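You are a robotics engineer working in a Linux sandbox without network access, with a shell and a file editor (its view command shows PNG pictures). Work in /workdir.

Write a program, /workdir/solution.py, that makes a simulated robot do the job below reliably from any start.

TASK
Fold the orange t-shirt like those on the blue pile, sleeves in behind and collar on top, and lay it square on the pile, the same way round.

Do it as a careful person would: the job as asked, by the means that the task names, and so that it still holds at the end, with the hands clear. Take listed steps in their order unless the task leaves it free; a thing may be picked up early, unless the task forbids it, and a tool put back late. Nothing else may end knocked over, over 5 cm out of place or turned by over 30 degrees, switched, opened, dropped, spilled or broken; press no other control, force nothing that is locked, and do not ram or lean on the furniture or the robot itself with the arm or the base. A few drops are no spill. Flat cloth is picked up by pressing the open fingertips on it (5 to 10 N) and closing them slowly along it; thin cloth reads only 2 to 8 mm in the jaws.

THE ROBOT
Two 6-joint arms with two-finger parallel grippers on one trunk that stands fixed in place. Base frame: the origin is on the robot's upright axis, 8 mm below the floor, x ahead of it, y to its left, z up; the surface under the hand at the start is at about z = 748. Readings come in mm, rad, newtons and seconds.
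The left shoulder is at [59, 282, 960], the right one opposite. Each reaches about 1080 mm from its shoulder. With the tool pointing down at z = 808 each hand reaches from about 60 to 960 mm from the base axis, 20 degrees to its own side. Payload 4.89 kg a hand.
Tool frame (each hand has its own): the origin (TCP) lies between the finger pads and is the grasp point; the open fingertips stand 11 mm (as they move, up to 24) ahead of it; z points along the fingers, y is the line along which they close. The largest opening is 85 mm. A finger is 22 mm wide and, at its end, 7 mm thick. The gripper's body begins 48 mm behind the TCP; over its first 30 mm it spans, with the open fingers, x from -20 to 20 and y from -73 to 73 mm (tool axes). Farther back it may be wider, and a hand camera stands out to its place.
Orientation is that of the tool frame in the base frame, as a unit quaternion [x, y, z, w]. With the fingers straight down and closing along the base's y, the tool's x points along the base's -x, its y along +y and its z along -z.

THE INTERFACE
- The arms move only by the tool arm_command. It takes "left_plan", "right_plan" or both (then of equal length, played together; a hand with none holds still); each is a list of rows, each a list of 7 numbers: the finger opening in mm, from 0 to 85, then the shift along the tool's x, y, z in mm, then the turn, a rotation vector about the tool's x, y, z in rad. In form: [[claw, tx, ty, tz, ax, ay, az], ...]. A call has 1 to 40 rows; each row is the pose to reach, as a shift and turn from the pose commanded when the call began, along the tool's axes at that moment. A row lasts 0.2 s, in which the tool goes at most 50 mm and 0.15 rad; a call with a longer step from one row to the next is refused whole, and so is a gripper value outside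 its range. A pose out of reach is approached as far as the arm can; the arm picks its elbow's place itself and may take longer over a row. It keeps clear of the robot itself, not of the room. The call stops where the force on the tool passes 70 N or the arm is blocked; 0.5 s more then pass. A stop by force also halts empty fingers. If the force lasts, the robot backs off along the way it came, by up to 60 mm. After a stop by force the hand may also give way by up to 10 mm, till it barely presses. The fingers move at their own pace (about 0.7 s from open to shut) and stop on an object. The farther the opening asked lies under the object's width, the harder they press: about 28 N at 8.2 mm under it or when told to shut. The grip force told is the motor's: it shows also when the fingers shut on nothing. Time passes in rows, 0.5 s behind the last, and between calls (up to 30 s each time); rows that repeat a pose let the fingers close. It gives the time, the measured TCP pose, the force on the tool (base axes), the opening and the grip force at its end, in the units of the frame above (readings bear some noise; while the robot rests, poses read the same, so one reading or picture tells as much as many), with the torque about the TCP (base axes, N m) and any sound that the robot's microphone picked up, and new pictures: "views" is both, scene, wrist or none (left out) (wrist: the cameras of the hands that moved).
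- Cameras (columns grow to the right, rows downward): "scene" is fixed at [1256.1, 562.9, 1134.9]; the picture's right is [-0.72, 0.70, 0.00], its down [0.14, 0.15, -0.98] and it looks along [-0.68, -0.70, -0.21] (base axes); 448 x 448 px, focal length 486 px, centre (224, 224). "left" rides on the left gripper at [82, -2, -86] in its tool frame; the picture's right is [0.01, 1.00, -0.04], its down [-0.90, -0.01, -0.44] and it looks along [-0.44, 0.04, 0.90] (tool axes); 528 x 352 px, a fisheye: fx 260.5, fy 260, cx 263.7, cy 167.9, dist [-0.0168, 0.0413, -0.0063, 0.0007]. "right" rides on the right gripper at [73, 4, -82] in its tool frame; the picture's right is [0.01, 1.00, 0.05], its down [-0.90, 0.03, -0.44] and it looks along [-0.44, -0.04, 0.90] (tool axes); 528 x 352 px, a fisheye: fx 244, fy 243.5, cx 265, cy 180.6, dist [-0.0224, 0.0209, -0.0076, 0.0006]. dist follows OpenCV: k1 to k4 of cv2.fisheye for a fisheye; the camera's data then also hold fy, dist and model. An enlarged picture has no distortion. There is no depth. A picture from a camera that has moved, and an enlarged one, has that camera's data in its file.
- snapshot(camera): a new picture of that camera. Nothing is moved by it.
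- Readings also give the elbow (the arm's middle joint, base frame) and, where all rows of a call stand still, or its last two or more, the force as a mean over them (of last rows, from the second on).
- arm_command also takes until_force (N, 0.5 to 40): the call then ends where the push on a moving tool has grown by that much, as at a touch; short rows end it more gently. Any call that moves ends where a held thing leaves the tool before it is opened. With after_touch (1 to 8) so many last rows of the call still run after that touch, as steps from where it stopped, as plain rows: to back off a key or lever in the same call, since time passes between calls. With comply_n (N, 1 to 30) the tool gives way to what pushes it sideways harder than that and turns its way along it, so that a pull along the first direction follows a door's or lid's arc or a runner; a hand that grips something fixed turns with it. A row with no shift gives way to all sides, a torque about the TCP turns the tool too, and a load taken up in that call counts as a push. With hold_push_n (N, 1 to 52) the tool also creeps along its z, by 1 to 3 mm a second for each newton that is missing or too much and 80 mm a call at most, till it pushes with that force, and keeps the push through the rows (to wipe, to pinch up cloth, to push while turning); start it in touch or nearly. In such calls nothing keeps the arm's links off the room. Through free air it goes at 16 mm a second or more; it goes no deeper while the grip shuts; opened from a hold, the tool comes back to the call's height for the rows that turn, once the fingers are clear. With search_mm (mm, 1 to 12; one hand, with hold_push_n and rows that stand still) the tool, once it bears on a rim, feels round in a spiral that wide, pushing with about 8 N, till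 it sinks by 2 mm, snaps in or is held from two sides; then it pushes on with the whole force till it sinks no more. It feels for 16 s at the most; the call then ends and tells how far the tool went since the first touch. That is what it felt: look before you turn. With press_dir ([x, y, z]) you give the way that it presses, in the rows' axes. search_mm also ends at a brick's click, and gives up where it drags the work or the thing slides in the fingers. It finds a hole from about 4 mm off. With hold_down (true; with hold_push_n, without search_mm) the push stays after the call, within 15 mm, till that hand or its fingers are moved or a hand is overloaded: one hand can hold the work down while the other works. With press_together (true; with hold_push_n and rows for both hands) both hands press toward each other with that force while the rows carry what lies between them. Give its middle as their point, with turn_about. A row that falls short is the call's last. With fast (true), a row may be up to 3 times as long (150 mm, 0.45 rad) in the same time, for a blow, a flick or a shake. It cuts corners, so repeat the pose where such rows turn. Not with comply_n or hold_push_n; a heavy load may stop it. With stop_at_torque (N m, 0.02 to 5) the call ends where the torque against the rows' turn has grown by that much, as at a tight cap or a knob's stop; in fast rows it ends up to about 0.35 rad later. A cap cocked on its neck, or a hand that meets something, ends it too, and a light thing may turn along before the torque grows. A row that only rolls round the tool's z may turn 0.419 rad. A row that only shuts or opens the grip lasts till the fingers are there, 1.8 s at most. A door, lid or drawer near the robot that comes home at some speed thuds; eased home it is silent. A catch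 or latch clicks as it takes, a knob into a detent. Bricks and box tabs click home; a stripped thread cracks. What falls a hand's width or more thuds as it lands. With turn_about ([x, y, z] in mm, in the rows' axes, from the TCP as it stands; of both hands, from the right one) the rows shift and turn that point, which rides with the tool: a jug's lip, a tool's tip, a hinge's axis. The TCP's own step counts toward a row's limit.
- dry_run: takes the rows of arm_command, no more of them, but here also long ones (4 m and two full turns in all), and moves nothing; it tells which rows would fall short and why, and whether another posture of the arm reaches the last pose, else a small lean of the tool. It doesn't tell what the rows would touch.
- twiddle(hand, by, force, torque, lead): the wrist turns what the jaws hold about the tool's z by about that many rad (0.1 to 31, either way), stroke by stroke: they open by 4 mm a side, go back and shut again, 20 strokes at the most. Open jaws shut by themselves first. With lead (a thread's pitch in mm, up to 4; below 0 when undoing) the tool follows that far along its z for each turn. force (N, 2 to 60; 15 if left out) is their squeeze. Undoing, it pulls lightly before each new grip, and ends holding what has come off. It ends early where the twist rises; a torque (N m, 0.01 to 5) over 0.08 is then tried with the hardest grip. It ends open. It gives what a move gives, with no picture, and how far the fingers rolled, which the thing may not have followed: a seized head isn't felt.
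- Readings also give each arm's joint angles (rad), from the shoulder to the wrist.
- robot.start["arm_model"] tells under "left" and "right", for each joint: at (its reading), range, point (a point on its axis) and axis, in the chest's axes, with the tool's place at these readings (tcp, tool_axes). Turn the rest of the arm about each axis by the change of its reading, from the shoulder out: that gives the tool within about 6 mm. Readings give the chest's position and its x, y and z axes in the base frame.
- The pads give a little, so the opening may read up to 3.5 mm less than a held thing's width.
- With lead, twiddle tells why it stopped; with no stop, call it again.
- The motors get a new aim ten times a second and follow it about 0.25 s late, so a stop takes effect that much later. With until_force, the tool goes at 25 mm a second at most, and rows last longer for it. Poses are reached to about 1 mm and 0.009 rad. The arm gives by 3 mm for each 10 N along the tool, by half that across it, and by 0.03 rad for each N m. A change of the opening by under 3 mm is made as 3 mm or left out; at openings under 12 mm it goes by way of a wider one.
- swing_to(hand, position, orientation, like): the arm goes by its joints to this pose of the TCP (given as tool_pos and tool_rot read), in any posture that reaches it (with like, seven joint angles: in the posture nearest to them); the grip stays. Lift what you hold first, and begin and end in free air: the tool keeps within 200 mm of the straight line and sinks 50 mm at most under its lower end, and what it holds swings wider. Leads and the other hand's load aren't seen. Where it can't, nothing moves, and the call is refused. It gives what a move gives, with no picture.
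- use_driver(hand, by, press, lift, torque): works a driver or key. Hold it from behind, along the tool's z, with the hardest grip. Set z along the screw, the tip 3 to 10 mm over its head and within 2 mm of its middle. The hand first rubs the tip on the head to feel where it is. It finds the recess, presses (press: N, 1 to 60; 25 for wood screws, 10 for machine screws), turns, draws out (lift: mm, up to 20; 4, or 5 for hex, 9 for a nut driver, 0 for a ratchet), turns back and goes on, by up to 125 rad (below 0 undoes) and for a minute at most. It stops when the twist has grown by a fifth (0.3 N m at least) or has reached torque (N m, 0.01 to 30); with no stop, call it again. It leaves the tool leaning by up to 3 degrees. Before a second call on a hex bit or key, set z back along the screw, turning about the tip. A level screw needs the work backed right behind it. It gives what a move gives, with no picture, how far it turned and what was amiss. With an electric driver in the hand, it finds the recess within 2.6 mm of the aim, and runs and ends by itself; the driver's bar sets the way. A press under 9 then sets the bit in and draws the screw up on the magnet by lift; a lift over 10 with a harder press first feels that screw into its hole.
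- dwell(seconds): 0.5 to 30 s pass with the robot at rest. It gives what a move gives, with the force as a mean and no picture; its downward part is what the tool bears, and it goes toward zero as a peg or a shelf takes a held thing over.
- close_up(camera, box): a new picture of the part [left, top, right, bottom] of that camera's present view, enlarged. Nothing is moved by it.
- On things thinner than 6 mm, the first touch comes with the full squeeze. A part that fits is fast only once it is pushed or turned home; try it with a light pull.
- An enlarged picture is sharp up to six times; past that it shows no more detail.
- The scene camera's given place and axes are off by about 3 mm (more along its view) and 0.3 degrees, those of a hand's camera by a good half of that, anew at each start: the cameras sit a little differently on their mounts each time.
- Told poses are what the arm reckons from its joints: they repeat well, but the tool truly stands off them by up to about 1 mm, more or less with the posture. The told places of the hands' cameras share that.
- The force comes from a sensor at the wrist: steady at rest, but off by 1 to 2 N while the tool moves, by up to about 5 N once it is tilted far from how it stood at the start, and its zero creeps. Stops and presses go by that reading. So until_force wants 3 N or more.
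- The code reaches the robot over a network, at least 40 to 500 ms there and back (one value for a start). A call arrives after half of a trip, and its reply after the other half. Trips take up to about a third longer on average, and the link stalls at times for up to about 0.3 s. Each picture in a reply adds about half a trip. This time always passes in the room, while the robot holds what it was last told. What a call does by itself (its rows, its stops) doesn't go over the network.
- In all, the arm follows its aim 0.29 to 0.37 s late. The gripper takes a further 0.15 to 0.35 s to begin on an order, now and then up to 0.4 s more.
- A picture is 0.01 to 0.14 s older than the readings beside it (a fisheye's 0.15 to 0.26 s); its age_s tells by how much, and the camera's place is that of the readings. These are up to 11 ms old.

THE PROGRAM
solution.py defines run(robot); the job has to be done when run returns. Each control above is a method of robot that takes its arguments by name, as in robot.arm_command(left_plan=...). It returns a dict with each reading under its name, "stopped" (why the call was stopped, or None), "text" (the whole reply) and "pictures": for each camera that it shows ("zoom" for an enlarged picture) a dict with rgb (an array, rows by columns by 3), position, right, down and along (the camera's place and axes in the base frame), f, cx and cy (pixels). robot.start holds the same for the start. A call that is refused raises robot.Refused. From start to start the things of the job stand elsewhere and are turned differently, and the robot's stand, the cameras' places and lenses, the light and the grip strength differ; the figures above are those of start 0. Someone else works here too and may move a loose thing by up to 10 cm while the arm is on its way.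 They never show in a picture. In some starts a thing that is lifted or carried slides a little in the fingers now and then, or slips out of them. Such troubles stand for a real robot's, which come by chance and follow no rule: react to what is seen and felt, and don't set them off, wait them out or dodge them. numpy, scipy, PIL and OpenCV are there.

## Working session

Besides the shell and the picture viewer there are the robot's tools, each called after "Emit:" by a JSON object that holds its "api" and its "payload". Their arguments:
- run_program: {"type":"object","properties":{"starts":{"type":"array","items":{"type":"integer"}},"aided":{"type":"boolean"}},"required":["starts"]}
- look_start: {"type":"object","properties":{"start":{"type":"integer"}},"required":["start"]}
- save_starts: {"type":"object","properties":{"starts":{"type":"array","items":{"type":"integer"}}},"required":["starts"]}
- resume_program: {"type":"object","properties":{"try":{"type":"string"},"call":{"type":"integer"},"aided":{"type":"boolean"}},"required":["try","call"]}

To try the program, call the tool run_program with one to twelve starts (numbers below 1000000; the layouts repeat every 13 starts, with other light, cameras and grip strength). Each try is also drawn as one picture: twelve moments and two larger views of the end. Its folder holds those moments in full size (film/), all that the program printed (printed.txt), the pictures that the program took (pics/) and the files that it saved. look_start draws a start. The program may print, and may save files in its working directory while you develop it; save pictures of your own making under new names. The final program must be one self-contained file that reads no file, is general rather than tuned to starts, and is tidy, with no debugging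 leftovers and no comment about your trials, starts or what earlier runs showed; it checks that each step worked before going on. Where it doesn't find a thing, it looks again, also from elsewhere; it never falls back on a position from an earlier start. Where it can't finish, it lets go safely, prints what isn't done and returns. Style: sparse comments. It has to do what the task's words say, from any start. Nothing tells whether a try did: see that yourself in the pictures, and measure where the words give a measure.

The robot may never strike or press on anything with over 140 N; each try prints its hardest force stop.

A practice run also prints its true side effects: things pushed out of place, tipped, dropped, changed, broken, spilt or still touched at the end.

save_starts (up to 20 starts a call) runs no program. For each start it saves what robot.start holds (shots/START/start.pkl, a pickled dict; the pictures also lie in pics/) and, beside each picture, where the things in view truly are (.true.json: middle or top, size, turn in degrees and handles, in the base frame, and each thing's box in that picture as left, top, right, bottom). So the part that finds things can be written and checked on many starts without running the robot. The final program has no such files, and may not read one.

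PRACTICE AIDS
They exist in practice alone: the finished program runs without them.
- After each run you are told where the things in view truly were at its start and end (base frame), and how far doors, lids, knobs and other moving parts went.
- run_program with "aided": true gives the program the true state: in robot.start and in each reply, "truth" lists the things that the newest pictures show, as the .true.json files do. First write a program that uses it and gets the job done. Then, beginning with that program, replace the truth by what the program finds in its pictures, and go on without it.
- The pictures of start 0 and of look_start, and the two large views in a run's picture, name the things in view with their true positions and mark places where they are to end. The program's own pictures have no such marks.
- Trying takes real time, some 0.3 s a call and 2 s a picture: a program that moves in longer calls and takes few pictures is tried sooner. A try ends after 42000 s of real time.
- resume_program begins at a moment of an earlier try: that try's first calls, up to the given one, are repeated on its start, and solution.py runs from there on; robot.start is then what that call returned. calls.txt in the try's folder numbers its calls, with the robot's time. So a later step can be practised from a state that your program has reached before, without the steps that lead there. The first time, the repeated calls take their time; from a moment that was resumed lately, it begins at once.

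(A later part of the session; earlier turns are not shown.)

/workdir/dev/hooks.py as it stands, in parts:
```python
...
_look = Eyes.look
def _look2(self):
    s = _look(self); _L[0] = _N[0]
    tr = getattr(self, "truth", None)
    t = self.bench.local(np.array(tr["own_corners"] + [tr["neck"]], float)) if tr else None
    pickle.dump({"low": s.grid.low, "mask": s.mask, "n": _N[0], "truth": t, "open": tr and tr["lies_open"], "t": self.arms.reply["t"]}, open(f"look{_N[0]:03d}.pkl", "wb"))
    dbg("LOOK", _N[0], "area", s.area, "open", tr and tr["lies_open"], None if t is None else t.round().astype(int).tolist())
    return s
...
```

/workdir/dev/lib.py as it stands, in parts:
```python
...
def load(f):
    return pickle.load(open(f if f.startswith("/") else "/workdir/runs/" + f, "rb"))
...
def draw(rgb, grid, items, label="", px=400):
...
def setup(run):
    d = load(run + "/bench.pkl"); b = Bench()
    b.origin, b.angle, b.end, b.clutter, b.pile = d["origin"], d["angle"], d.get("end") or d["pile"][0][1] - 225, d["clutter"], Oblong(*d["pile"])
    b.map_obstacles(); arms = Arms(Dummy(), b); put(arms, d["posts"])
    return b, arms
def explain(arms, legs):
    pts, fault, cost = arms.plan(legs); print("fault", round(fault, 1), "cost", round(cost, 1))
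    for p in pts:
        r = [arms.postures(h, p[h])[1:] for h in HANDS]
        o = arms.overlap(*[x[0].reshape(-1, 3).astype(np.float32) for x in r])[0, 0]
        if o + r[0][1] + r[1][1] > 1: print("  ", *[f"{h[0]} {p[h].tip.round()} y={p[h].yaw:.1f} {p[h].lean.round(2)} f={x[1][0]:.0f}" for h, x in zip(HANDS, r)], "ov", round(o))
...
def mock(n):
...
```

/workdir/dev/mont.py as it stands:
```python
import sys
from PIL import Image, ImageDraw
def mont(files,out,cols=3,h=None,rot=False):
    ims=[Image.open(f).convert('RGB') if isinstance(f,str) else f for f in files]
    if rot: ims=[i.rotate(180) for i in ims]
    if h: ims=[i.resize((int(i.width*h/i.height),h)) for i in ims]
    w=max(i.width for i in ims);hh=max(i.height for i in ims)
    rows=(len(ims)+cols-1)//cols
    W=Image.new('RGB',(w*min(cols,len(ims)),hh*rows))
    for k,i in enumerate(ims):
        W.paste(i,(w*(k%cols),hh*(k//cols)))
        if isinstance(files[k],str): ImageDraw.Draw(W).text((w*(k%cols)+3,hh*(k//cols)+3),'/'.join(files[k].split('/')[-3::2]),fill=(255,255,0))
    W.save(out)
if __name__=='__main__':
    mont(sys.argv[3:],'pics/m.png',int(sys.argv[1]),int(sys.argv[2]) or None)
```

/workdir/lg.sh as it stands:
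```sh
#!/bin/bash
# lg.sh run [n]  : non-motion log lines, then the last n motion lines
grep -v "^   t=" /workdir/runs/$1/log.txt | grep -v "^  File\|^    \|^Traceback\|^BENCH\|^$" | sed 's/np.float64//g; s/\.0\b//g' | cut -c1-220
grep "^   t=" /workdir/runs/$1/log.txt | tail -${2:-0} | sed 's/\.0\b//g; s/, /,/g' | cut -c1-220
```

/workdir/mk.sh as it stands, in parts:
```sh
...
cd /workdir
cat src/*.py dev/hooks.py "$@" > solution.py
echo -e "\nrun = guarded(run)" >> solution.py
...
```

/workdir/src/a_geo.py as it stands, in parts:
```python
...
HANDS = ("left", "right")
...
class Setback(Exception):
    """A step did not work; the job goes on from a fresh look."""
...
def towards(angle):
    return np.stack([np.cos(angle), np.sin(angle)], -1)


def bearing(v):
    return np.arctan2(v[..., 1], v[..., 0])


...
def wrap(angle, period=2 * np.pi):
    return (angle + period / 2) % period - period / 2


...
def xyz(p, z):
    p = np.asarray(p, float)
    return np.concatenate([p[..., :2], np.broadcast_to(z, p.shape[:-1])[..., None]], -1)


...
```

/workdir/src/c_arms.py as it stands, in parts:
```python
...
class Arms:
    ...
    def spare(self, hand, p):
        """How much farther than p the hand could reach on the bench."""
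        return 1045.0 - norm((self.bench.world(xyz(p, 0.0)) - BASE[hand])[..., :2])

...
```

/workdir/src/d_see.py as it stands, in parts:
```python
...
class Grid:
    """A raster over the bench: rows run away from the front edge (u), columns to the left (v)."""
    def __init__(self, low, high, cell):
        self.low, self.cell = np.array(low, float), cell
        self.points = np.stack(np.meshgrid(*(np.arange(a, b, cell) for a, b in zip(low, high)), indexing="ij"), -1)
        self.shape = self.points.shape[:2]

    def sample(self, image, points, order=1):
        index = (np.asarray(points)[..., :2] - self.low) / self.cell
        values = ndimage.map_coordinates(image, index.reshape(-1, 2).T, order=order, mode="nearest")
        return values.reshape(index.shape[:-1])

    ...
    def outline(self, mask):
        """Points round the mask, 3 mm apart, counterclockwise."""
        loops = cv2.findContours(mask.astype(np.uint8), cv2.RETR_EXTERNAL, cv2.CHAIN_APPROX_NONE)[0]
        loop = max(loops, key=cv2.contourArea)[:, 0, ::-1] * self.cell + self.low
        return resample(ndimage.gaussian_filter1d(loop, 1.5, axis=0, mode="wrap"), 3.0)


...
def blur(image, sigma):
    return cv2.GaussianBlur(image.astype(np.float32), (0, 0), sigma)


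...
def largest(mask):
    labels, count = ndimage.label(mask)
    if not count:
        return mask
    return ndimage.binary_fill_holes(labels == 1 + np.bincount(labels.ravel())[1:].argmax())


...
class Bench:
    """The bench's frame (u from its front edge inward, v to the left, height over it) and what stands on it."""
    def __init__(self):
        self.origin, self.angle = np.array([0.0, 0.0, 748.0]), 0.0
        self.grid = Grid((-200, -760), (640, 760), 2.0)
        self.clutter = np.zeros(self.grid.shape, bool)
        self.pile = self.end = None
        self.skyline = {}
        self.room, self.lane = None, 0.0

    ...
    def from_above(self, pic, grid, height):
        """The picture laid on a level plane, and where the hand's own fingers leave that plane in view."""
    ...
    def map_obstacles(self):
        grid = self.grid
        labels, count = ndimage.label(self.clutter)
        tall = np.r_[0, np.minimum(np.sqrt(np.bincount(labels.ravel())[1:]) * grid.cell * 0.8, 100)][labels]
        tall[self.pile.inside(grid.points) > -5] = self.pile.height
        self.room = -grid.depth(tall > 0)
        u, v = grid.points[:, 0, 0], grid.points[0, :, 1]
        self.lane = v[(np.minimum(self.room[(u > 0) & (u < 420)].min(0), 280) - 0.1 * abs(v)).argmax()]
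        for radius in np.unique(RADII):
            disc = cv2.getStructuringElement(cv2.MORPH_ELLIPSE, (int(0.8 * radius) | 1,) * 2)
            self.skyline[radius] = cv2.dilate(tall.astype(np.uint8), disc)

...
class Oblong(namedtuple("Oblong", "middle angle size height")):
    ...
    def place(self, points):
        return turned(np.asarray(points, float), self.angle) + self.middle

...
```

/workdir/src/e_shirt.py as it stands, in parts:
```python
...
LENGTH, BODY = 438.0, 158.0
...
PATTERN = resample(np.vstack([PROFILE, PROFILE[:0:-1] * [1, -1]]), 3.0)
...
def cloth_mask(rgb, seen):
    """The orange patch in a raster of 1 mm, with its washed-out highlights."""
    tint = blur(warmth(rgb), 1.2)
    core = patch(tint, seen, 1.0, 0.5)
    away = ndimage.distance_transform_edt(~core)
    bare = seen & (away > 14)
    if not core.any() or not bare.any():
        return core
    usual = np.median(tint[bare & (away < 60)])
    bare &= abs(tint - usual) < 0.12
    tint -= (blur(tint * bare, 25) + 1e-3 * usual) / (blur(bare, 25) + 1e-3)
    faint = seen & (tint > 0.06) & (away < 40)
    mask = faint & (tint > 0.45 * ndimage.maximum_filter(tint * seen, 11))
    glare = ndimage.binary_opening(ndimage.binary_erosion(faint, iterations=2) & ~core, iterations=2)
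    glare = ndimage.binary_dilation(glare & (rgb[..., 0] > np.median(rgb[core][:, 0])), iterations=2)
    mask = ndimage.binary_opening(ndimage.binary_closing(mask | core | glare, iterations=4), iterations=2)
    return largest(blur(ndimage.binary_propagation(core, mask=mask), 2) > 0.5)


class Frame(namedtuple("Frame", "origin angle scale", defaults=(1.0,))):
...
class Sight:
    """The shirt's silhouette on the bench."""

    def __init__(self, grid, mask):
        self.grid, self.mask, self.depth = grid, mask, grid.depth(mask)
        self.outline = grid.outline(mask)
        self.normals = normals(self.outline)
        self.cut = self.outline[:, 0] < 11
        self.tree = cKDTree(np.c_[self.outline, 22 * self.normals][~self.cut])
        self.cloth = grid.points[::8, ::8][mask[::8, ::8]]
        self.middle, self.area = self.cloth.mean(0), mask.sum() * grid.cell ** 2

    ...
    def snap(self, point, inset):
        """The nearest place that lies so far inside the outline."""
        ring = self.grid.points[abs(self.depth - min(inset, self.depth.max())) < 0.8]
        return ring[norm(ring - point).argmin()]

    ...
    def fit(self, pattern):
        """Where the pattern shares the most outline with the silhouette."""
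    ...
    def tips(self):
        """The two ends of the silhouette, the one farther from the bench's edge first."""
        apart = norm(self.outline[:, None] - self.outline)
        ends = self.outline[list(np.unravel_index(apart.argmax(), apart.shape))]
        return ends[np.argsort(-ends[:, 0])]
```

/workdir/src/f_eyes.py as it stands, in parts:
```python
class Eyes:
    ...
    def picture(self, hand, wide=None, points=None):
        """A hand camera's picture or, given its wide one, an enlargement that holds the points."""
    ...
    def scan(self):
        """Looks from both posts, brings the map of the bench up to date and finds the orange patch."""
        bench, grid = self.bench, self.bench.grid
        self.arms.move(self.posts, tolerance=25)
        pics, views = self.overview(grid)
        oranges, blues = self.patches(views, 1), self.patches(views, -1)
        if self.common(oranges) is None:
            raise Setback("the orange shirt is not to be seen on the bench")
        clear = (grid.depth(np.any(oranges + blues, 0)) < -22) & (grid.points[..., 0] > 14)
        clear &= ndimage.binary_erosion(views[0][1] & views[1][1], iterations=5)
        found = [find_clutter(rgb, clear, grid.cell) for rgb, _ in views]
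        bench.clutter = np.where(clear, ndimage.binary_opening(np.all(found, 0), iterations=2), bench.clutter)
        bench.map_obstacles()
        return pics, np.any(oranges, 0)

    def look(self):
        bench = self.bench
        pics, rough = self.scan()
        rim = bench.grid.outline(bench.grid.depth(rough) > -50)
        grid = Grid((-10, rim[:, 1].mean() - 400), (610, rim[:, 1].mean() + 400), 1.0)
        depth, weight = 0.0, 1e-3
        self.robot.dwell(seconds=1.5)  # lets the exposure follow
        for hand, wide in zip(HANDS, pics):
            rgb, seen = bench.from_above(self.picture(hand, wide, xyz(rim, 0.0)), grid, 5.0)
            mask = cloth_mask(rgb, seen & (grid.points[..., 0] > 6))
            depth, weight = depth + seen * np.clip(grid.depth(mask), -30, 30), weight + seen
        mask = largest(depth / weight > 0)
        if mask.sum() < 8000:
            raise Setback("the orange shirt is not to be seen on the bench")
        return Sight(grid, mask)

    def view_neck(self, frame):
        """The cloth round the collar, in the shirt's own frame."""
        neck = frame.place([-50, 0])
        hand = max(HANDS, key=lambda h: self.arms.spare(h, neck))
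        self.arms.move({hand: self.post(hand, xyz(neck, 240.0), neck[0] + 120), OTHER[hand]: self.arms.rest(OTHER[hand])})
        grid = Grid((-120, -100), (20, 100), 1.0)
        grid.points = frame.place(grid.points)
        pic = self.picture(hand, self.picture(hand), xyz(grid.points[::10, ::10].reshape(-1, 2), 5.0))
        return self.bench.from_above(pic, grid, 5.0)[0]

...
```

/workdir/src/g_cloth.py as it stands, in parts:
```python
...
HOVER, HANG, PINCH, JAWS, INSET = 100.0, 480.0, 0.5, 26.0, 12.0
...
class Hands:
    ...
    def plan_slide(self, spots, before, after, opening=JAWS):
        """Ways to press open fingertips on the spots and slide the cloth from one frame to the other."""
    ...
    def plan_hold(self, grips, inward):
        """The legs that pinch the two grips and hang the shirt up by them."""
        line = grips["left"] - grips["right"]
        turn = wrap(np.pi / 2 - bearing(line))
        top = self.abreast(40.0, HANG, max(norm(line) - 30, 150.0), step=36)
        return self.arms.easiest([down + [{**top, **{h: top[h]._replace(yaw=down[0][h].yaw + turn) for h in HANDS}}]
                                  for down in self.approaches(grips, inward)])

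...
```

View /workdir/pics/m.png

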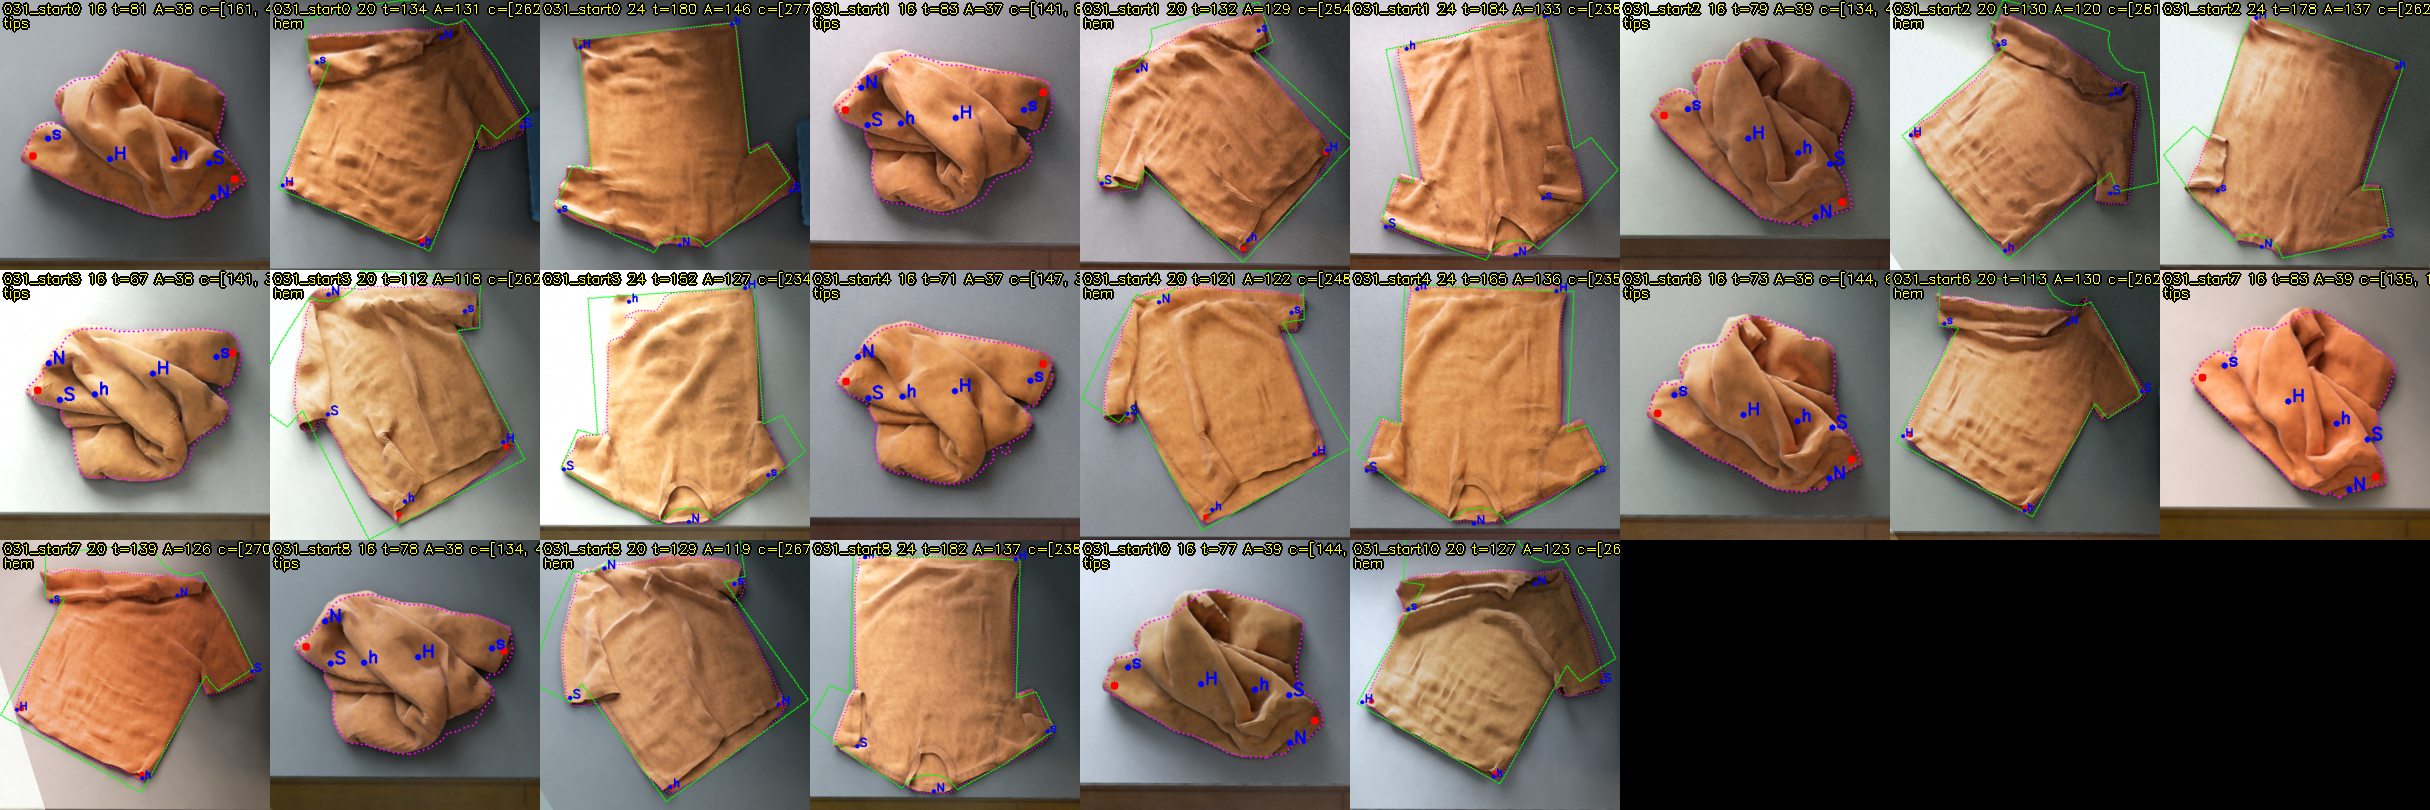

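```bash
cd /workdir
./lg.sh 031_start10 22 | grep -v "^LOOK\|PEEK" | sed 's/real=[0-9]* //; s/ ln=[^ ]*//g; s/ e=[^ ]*//g' | cut -c1-150; for n in 0 2 6 7; do ./lg.sh 031_start$n | grep "width\|LOOK 2"; done
```

```text
MARK turn 2.4
MARK tips
width 297
MARK 
MARK hem
width 328
<run_path>.Setback: the right hand holds no cloth
   t=53.2 n=15 l: [9.6,199.9,529.9] y=-0.00 F=[0.7,-0.1,-0.1] o=85 r: [39.7,-150.6,529.7] y=-0.00 F=[-0.9,0.8,0.2] o=85 
   t=61.1 n=16 l: [-337.6,613.6,329.9] y=0.73 F=[0.3,-0.5,0.7] o=85 r: [210.3,3,78.3] y=-0.95 F=[-0.2,-0.2,0.4] o=85 
   t=66.5 n=24 l: [-337.7,613.2,329.8] y=0.73 F=[0.1,-1,0.3] o=85 r: [211,3.1,-4.6] y=-0.94 F=[-0.1,0.2,2.8] o=85 
   t=72.1 n=24 l: [-337.7,613.1,329.8] y=0.73 F=[0.4,-0.3,-0.3] o=85 r: [140,68,119.7] y=1.46 F=[0,-0.3,-0.3] o=85 
   t=76.8 n=15 l: [10.1,200.1,530.6] y=0.00 F=[0.8,0.4,0.5] o=85 r: [40.5,-149,529.9] y=0.00 F=[-1.1,0.2,-0.3] o=85 
   t=86.4 n=27 l: [130,190,0.5] y=0.10 F=[0,0.4,2.5] o=25.7 r: [86,-62,0.5] y=2.68 F=[-0.1,0.2,4.3] o=26.5 
   t=92.2 n=1 l: [130,190,0.5] y=0.10 F=[-0.1,-0.2,3.7] o=7 r: [86,-62,0.5] y=2.68 F=[0.9,0.6,6.1] o=2.7 
   t=97 n=16 l: [40,180.9,480] y=0.27 F=[0.4,-0.1,-1.2] o=2.7 r: [40,-44.9,480] y=2.86 F=[-0.4,0.1,-0.7] o=2.3 
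   t=99.9 n=28 l: [40.1,223.3,480.2] y=0.26 F=[-1,-2.2,-0.5] o=2.7 r: [40.1,-87.8,479.3] y=2.86 F=[0.3,2.8,-0.4] o=2.7 
   t=106.6 n=29 l: [300,216.2,12] y=0.26 F=[0.8,-0.8,-0.3] o=2.7 r: [320,-80.2,12] y=2.86 F=[-1.2,2.1,0.8] o=2.7 
   t=108.2 n=1 l: [300,216.2,12] y=0.26 F=[1.2,0.7,0] o=26.1 r: [320,-80.2,12] y=2.86 F=[-0.6,-0.1,-0.2] o=25.7 
   t=110.1 n=4 l: [316.4,218.7,102.4] y=0.26 F=[1,-0.2,0] o=26.1 r: [336,-81,102.5] y=2.86 F=[-0.6,-0.7,-0.1] o=25.7 
   t=116 n=26 l: [-338.1,613.1,331.1] y=0.73 F=[0.1,-0.2,-0.5] o=26.1 r: [265,68,30] y=0.31 F=[-0.5,-0.1,-0.1] o=49.5 
   t=118.8 n=11 l: [-338.5,612.5,332.3] y=0.73 F=[0.3,-0.3,-0.5] o=26.1 r: [265.4,67.5,-0] y=0.31 F=[-0.7,-0.4,1.7] o=49.9 
   t=119.7 n=1 l: [-338.6,612.5,332.3] y=0.73 F=[0.3,-0.3,-0.3] o=26.1 r: [265,68,-2] y=0.31 F=[-0.2,-1.5,3.4] o=49.9 
   t=122.7 n=11 l: [-338.5,612.4,332.3] y=0.73 F=[0.6,-0.8,-0.7] o=26.1 r: [404.7,68.2,100.1] y=0.31 F=[-1.7,0.6,-0.5] o=49.5 
   t=127.3 n=15 l: [10.5,200.8,530.2] y=-0.00 F=[0.6,0.4,-0.2] o=84.6 r: [39.8,-150,529.4] y=0.00 F=[-1.2,0.2,0] o=85 
   t=136.2 n=22 l: [215,279.7,0.5] y=1.06 F=[0.1,1,2.8] o=25.7 r: [76,41.7,0.5] y=-2.08 F=[-1.8,-0.4,3.4] o=26.5 
   t=141.9 n=1 l: [215,279.7,0.5] y=1.06 F=[0.8,-0.2,2.9] o=2.3 r: [76,41.7,0.5] y=-2.08 F=[-0.8,-0.2,2.9] o=3.9 
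   t=146.8 n=16 l: [40,190.8,480] y=1.59 F=[1.2,0.5,-0.8] o=2.3 r: [40,-54.8,480] y=-1.56 F=[-0.1,-0.2,-0.6] o=3.5 
   t=149.8 n=26 l: [40.5,238.6,478.7] y=1.59 F=[1.1,0.4,-1] o=2.3 r: [39.7,-103.8,479.8] y=-1.56 F=[-0.8,-0.4,-0.2] o=2 
   t=156.4 n=28 l: [305,232.1,12] y=1.59 F=[0.1,1,-0.8] o=2.3 r: [315,-96.1,12] y=-1.56 F=[-0.4,-0.2,-0.3] o=0 
width 284
LOOK 20 area 130502 open 0.85 [[164, 208, 2], [50, -60, 13], [278, -252, 8], [400, 142, 18], [448, -97, 19]]
width 311
LOOK 24 area 145544 open 0.97 [[450, 172, 26], [497, -130, 9], [165, -247, 3], [124, 213, 14], [56, -26, 2]]
width 296
LOOK 20 area 120343 open 0.8 [[279, 291, 2], [56, 107, 8], [166, -97, 1], [455, 120, 17], [358, -98, 10]]
width 327
LOOK 24 area 136761 open 0.91 [[490, 141, 10], [393, -134, 7], [62, -110, 10], [152, 216, 13], [42, 130, 1]]
width 285
LOOK 20 area 130459 open 0.84 [[198, 221, 1], [48, -25, 12], [289, -264, 5], [427, 137, 13], [426, -113, 24]]
width 298
LOOK 20 area 126206 open 0.82 [[201, 210, 1], [66, -37, 12], [278, -253, 10], [415, 142, 3], [426, -106, 6]]
```

```bash
cd /workdir && python3 dev/mont.py 6 330 runs/031_start{0,10}/k_*_scene.png runs/031_start10/film/1[01]*.png
```

```text
(no output)
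```

View /workdir/pics/m.png

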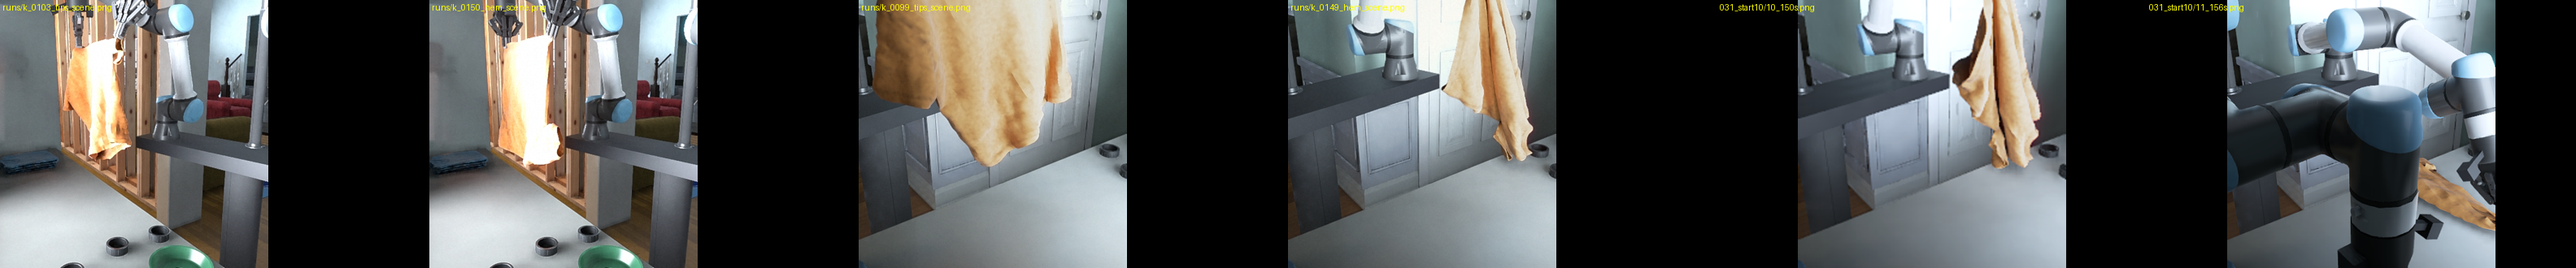

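```bash
cd /workdir && cat >> dev/lib.py <<'E'
def sight(run, n=-1):
    L = load(sorted(glob.glob(f"/workdir/runs/{run}/look*.pkl"))[n])
    return Sight(Grid(L["low"], L["low"] + np.array(L["mask"].shape) - 0.5, 1.0), L["mask"])
E
cat > /tmp/a.py <<'E'
exec(open('/workdir/dev/lib.py').read())
for n in (6,7):
    b,arms,eyes=mock(n); hands=Hands(arms,b); s=sight(f"031_start{n}"); fr=s.fit(PATTERN)
    pts=sorted(fr.place([[-LENGTH, BODY], [-LENGTH, -BODY]]),key=lambda p:-p[1]); grips={h: s.snap(p, INSET) for h, p in zip(HANDS, pts)}
    print(n,grips,b.lane,b.pile.middle, b.pile.size)
    arms.easiest=lambda ways:[explain(arms,w) for w in ways[:2]]
    hands.plan_hold(grips,{h:towards(fr.angle) for h in HANDS})
b,arms,eyes=mock(9); hands=Hands(arms,b); s=sight("031_start9"); print(s.middle,b.lane,[arms.spare(h,s.middle) for h in HANDS], eyes.posts)
for w in hands.plan_slide({"left": s.middle}, Frame(s.middle, 0.0), Frame(np.array([140.0, b.lane]), 2.4), 85.0): explain(arms,w)
for n in (0,1,2,3,4,6,7,8,9,10): 
    s=sight(f"031_start{n}",0); t=s.tips(); print(n, setup(f"031_start{n}")[0].lane, t.round().tolist(), round(float(wrap(np.pi/2-bearing(t[0]-t[1]))),1))
E
python3 /tmp/a.py
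```

```text
6 {'left': array([200.        , 205.87002401]), 'right': array([ 53.        , -26.12997599])} 0.0 [ 192.55890439 -386.66490503] [219.23000109 185.60556908]
fault 0.0 cost 0.2
fault 0.0 cost 0.2
7 {'left': array([203.        , 201.08572129]), 'right': array([ 74.        , -35.91427871])} 0.0 [ 191.98359506 -383.86544854] [218.21336697 183.44925446]
fault 0.0 cost 0.2
fault 0.0 cost 0.2
[246.86713287   8.29823782] -716.0 [np.float64(335.770453760113), np.float64(-17.386535937903318)] {'left': Aim(tip=array([ 40., 150., 530.]), yaw=0.0, claw=85.0, lean=array([0.2651619, 0.       ]), dip=None), 'right': Aim(tip=array([ -20., -150.,  530.]), yaw=0.0, claw=85.0, lean=array([0.31863319, 0.        ]), dip=None)}
fault 273.1 cost 1073.4
   l [ 204. -281.    0.] y=2.5 [ 0.13 -0.74] f=22 r [-481. -541.  330.] y=-1.1 [0. 0.] f=0 ov 0
   l [ 193. -354.    0.] y=2.7 [ 0.1 -0.1] f=7 r [-481. -541.  330.] y=-1.1 [0. 0.] f=0 ov 0
   l [ 183. -426.    0.] y=3.0 [ 0.4  -0.17] f=10 r [-481. -541.  330.] y=-1.1 [0. 0.] f=0 ov 0
   l [ 172. -499.    0.] y=3.2 [ 0.36 -0.48] f=27 r [-481. -541.  330.] y=-1.1 [0. 0.] f=0 ov 0
   l [ 161. -571.    0.] y=3.5 [ 0.02 -0.83] f=42 r [-481. -541.  330.] y=-1.1 [0. 0.] f=0 ov 0
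   l [ 151. -644.    0.] y=3.7 [ 0.09 -1.  ] f=152 r [-481. -541.  330.] y=-1.1 [0. 0.] f=0 ov 0
   l [ 140. -716.    0.] y=3.9 [ 0.39 -1.1 ] f=273 r [-481. -541.  330.] y=-1.1 [0. 0.] f=0 ov 0
fault 273.1 cost 1035.8
   l [ 204. -281.    0.] y=-0.6 [ 0.13 -0.74] f=3 r [-481. -541.  330.] y=-1.1 [0. 0.] f=0 ov 0
   l [ 193. -354.    0.] y=-0.4 [ 0.1 -0.1] f=7 r [-481. -541.  330.] y=-1.1 [0. 0.] f=0 ov 0
   l [ 183. -426.    0.] y=-0.2 [ 0.4  -0.17] f=10 r [-481. -541.  330.] y=-1.1 [0. 0.] f=0 ov 0
   l [ 172. -499.    0.] y=0.1 [ 0.36 -0.48] f=27 r [-481. -541.  330.] y=-1.1 [0. 0.] f=0 ov 0
   l [ 161. -571.    0.] y=0.3 [ 0.02 -0.83] f=42 r [-481. -541.  330.] y=-1.1 [0. 0.] f=0 ov 0
   l [ 151. -644.    0.] y=0.6 [ 0.09 -1.  ] f=152 r [-481. -541.  330.] y=-1.1 [0. 0.] f=0 ov 0
   l [ 140. -716.    0.] y=0.8 [ 0.39 -1.1 ] f=273 r [-481. -541.  330.] y=-1.1 [0. 0.] f=0 ov 0
0 32.0 [[360.0, -115.0], [263.0, 142.0]] 2.8
1 10.0 [[259.0, -107.0], [153.0, 142.0]] 2.7
2 42.0 [[286.0, -102.0], [143.0, 133.0]] 2.6
3 34.0 [[285.0, -88.0], [119.0, 131.0]] 2.5
4 40.0 [[388.0, -82.0], [201.0, 122.0]] 2.4
6 0.0 [[246.0, -111.0], [159.0, 148.0]] 2.8
7 0.0 [[286.0, -97.0], [160.0, 146.0]] 2.7
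8 54.0 [[228.0, -133.0], [181.0, 137.0]] 3.0
9 -716.0 [[327.0, -109.0], [224.0, 145.0]] 2.8
10 68.0 [[326.0, -80.0], [141.0, 125.0]] 2.4
```

```bash
cd /workdir && cat >> dev/lib.py <<'E'
def rescan(run, upto=None):
    b, arms = setup(run); eyes = Eyes(None, arms, b); arms.move = lambda *a, **k: True
    for f in sorted(glob.glob(f"/workdir/runs/{run}/look*.pkl"))[:upto]:
        n = load(f)["n"]; ps = {h: load(glob.glob(f"/workdir/runs/{run}/p{n - 3 + k:03d}_*")[0])["pic"] for k, h in enumerate(HANDS)}
        eyes.picture = lambda h: ps[h]; eyes.scan()
    return b, ps
def mapim(b, ps, label, px=600):
    im = np.mean([b.from_above(p, b.grid, 0.0)[0] * (0.5 + 0.5 * b.from_above(p, b.grid, 0.0)[1][..., None]) for p in ps.values()], 0)
    im[b.clutter & ~ndimage.binary_erosion(b.clutter, iterations=2)] = (255, 0, 0)
    return draw(im, b.grid, [], label, px)
E
cat > /tmp/a.py <<'E'
exec(open('/workdir/dev/lib.py').read())
ims=[]
for n in (6,7,9,3,2,0):
    b,ps=rescan(f"031_start{n}"); ims.append(mapim(b,ps,f"{n} {b.lane}"))
mont(ims,'/workdir/pics/m.png',3)
E
python3 /tmp/a.py
```

```text
(no output)
```

View /workdir/pics/m.png

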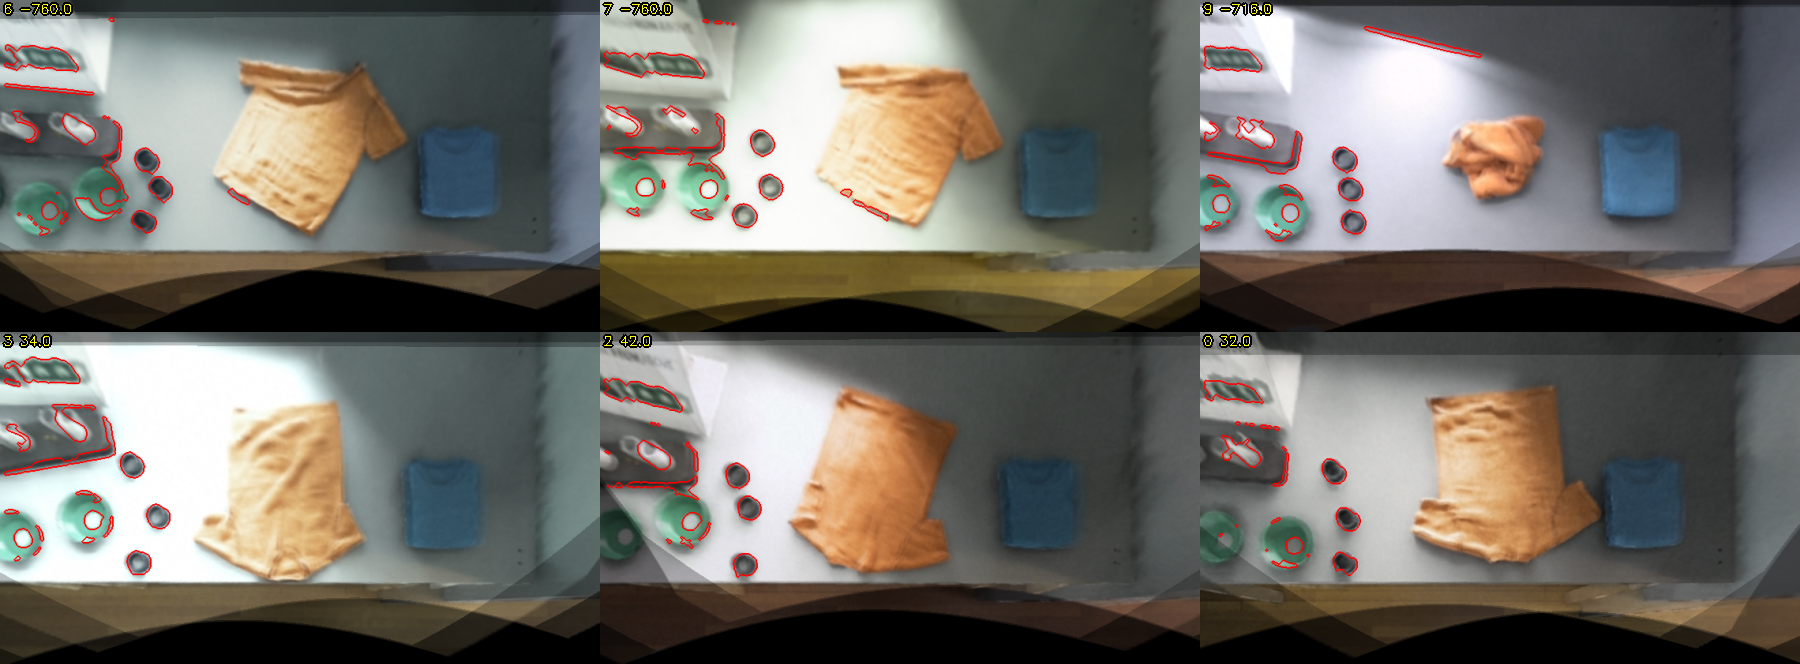

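```bash
cd /workdir && cat > /tmp/a.py <<'E'
exec(open('/workdir/dev/lib.py').read())
ims=[]
b,_=setup("031_start3"); g=Grid((-10,-300),(560,380),1.0)
for n in (21,22,23,24):
    p=load(glob.glob(f"/workdir/runs/031_start3/p{n:03d}_*")[0])["pic"]; rgb,seen=b.from_above(p,g,5.0); m=cloth_mask(rgb,seen&(g.points[...,0]>6))
    print(n,p["rgb"].mean().round(),p["rgb"].shape,[rgb[u+10,v+300].tolist() for u,v in ((420,120),(420,200),(300,140),(100,0),(300,-250))])
    ims.append(draw(rgb,g,[(g.outline(m),(255,0,255),1)],str(n),420))
mont(ims,'/workdir/pics/m.png',4)
for k in (0,1,2,4,6,7,8,10):
    b,_=setup(f"031_start{k}"); o=[]
    for n in (17,18,19,20):
        p=load(glob.glob(f"/workdir/runs/031_start{k}/p{n:03d}_*")[0])["pic"]; rgb,seen=b.from_above(p,g,5.0); o.append((int(p["rgb"].mean()),int(100*(rgb.min(-1)>245).mean())))
    print(k,o)
E
python3 /tmp/a.py
```

```text
21 136.0 (352, 528, 3) [[250.0, 254.0, 246.0], [255.0, 254.0, 254.0], [249.0, 244.0, 209.0], [226.0, 186.0, 121.0], [90.0, 103.0, 100.0]]
22 136.0 (352, 528, 3) [[249.0, 252.0, 249.0], [254.0, 254.0, 255.0], [248.0, 241.0, 226.0], [231.0, 190.0, 137.0], [92.0, 102.0, 103.0]]
23 129.0 (528, 528, 3) [[255.0, 250.0, 242.0], [255.0, 255.0, 255.0], [255.0, 217.0, 181.0], [212.0, 145.0, 95.0], [73.0, 75.0, 76.0]]
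24 149.0 (528, 528, 3) [[255.0, 255.0, 250.0], [255.0, 254.0, 255.0], [254.0, 236.0, 197.0], [230.0, 166.0, 101.0], [74.0, 80.0, 78.0]]
0 [(113, 0), (112, 0), (73, 0), (95, 0)]
1 [(124, 14), (112, 9), (94, 0), (105, 0)]
2 [(91, 0), (114, 8), (114, 5), (117, 0)]
4 [(103, 0), (107, 0), (113, 0), (118, 0)]
6 [(127, 0), (118, 0), (103, 0), (94, 0)]
7 [(134, 30), (112, 4), (133, 1), (114, 0)]
8 [(91, 0), (84, 0), (90, 0), (106, 0)]
10 [(133, 7), (124, 9), (113, 0), (107, 0)]
```

View /workdir/pics/m.png

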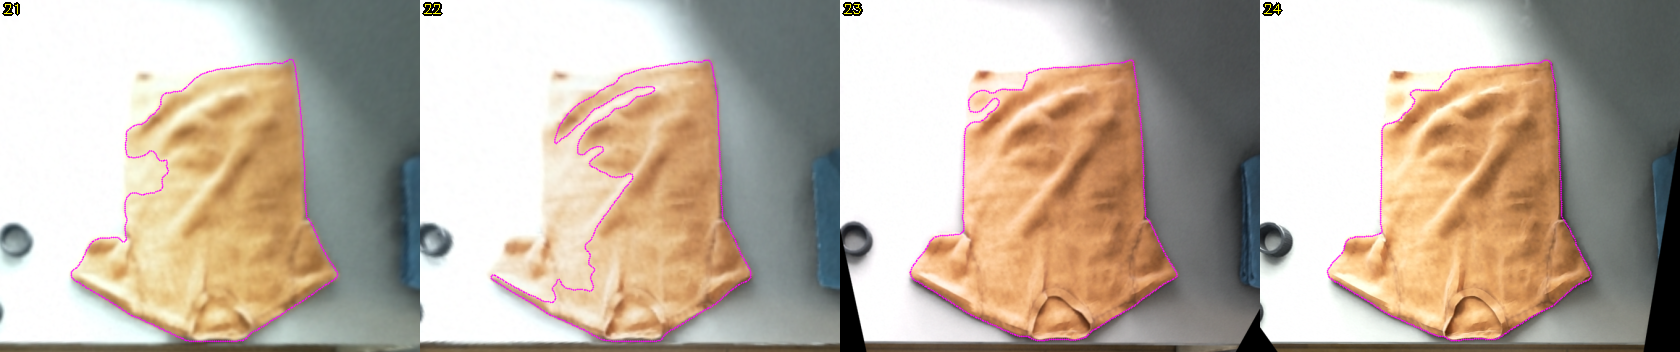

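```bash
cd /workdir && python3 - <<'E'
s=open('src/e_shirt.py').read()
s=s.replace('''    bare &= abs(tint - usual) < 0.12
''','''    bare &= abs(tint - usual) < 0.12
    washed = seen & (blur(rgb[..., 0], 1.2) > 249) & (tint > 1.3 * max(usual, 0) + 0.012) & (away < 120)
''').replace("ndimage.binary_closing(mask | core | glare, iterations=4)","ndimage.binary_closing(mask | core | glare | washed, iterations=4)").replace('''    mask = ndimage.binary_opening(ndimage.binary_closing(''','''    washed = ndimage.binary_opening(washed, iterations=5)
    mask = ndimage.binary_opening(ndimage.binary_closing(''')
s=s.replace('''    def __init__(self, grid, mask):
        self.grid, self.mask, self.depth = grid, mask, grid.depth(mask)
''','''    def __init__(self, grid, mask, views=()):
        self.grid, self.mask, self.views, self.depth = grid, mask, views, grid.depth(mask)
''')
open('src/e_shirt.py','w').write(s)
s=open('src/f_eyes.py').read()
a=s.index("        depth, weight = 0.0, 1e-3"); b=s.index("    def view_neck")
s=s[:a]+'''        self.robot.dwell(seconds=2.5)  # lets the exposure follow
        return self.silhouette(grid, [bench.from_above(self.picture(h, wide, xyz(rim, 0.0)), grid, height)
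                                      for h, wide in zip(HANDS, pics)])

    @staticmethod
    def silhouette(grid, views):
        depth = 0.0
        for rgb, seen in views:
            mask = cloth_mask(rgb, seen & (grid.points[..., 0] > 6))
            blinded = ~mask & (blur(rgb.min(-1), 2) > 243)
            depth = depth + seen * np.where(blinded, 0.15, 1.0) * np.clip(grid.depth(mask), -30, 30)
        mask = largest(depth > 0)
        if mask.sum() < 8000:
            raise Setback("the orange shirt is not to be seen")
        return Sight(grid, mask, views)

'''+s[b:]
s=s.replace("def look(self):","def look(self, height=5.0):").replace("ndimage.binary_opening(np.all(found, 0), iterations=2)","ndimage.binary_opening(np.all(found, 0), iterations=6)").replace("bench.grid.depth(rough) > -50","bench.grid.depth(rough) > -60")
open('src/f_eyes.py','w').write(s)
s=open('src/d_see.py').read()
s=s.replace("self.lane = v[(np.minimum(self.room[(u > 0) & (u < 420)].min(0), 280) - 0.1 * abs(v)).argmax()]","self.lane = v[np.where(abs(v) < 130, self.room[(u > 0) & (u < 420)].min(0), -1e3).argmax()]")
open('src/d_see.py','w').write(s)
s=open('dev/hooks.py').read()
s=s.replace("def _look2(self):\n    s = _look(self);","def _look2(self, *a):\n    s = _look(self, *a);").replace('''"t": self.arms.reply["t"]}''','''"t": self.arms.reply["t"], "clutter": self.bench.clutter, "lane": self.bench.lane, "top": tr and tr["top_z"] - self.bench.origin[2]}''').replace('''"open", tr and tr["lies_open"], None''','''"open", tr and tr["lies_open"], "top", tr and round(tr["top_z"] - self.bench.origin[2]), "lane", self.bench.lane, None''')
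open('dev/hooks.py','w').write(s)
E
cat >> dev/lib.py <<'E'
def relook(f, z=5.0):
    L = load(f); d = f.rsplit("/", 1)[0]; g = Grid(L["low"], L["low"] + np.array(L["mask"].shape) - 0.5, 1.0)
    ds = [load(glob.glob(f"{d}/p{L['n'] - k:03d}_*")[0]) for k in (1, 0)]
    b = Bench(); b.origin, b.angle = ds[0]["origin"], ds[0]["angle"]
    return Eyes.silhouette(g, [b.from_above(x["pic"], g, z) for x in ds]), L
def looks(pat): return sorted(glob.glob(f"/workdir/runs/{pat}.pkl"))
E
cat > /tmp/a.py <<'E'
exec(open('/workdir/dev/lib.py').read())
import json
ims=[];im2=[]
for f in looks("031_*/look024"):
    s,L=relook(f); fr=s.fit(PATTERN); g=Grid((-130,-90),(20,90),0.6)
    for k,(rgb,seen) in enumerate(s.views):
        crop=np.stack([s.grid.sample(rgb[...,c],fr.place(g.points)) for c in range(3)],-1); (ims,im2)[k].append(draw(crop,g,[],f[18:25],260))
    im2.append(draw(s.views[0][0],s.grid,[(s.outline,(255,0,255),1)],"",260))
mont(ims+im2[::2]+im2[1::2],'/workdir/pics/m.png',len(ims))
print({f.split('/')[3]:[o['size'] for o in json.load(open(f))['things'] if 'blue' in o['name']][:1] for f in glob.glob('/workdir/shots/*/pics/000_scene.true.json')})
E
python3 /tmp/a.py
```

```text
{'3': [[189.0, 229.0, 21.0]], '8': [[189.0, 229.0, 21.0]], '42': [[189.0, 229.0, 21.0]], '5': [[189.0, 229.0, 21.0]], '9': [[189.0, 229.0, 21.0]], '2': [], '68': [[189.0, 229.0, 21.0]], '11': [], '13': [[189.0, 229.0, 21.0]], '6': [[189.0, 229.0, 21.0]], '19': [[189.0, 229.0, 21.0]], '29': [[189.0, 229.0, 21.0]], '55': [], '7': [[189.0, 229.0, 21.0]], '0': [[189.0, 229.0, 21.0]], '10': [[189.0, 229.0, 21.0]], '32': [[189.0, 229.0, 21.0]], '58': [[189.0, 229.0, 21.0]], '45': [[189.0, 229.0, 21.0]], '12': [[189.0, 229.0, 21.0]], '16': [], '4': [[189.0, 229.0, 21.0]], '1': [[189.0, 229.0, 21.0]]}
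```

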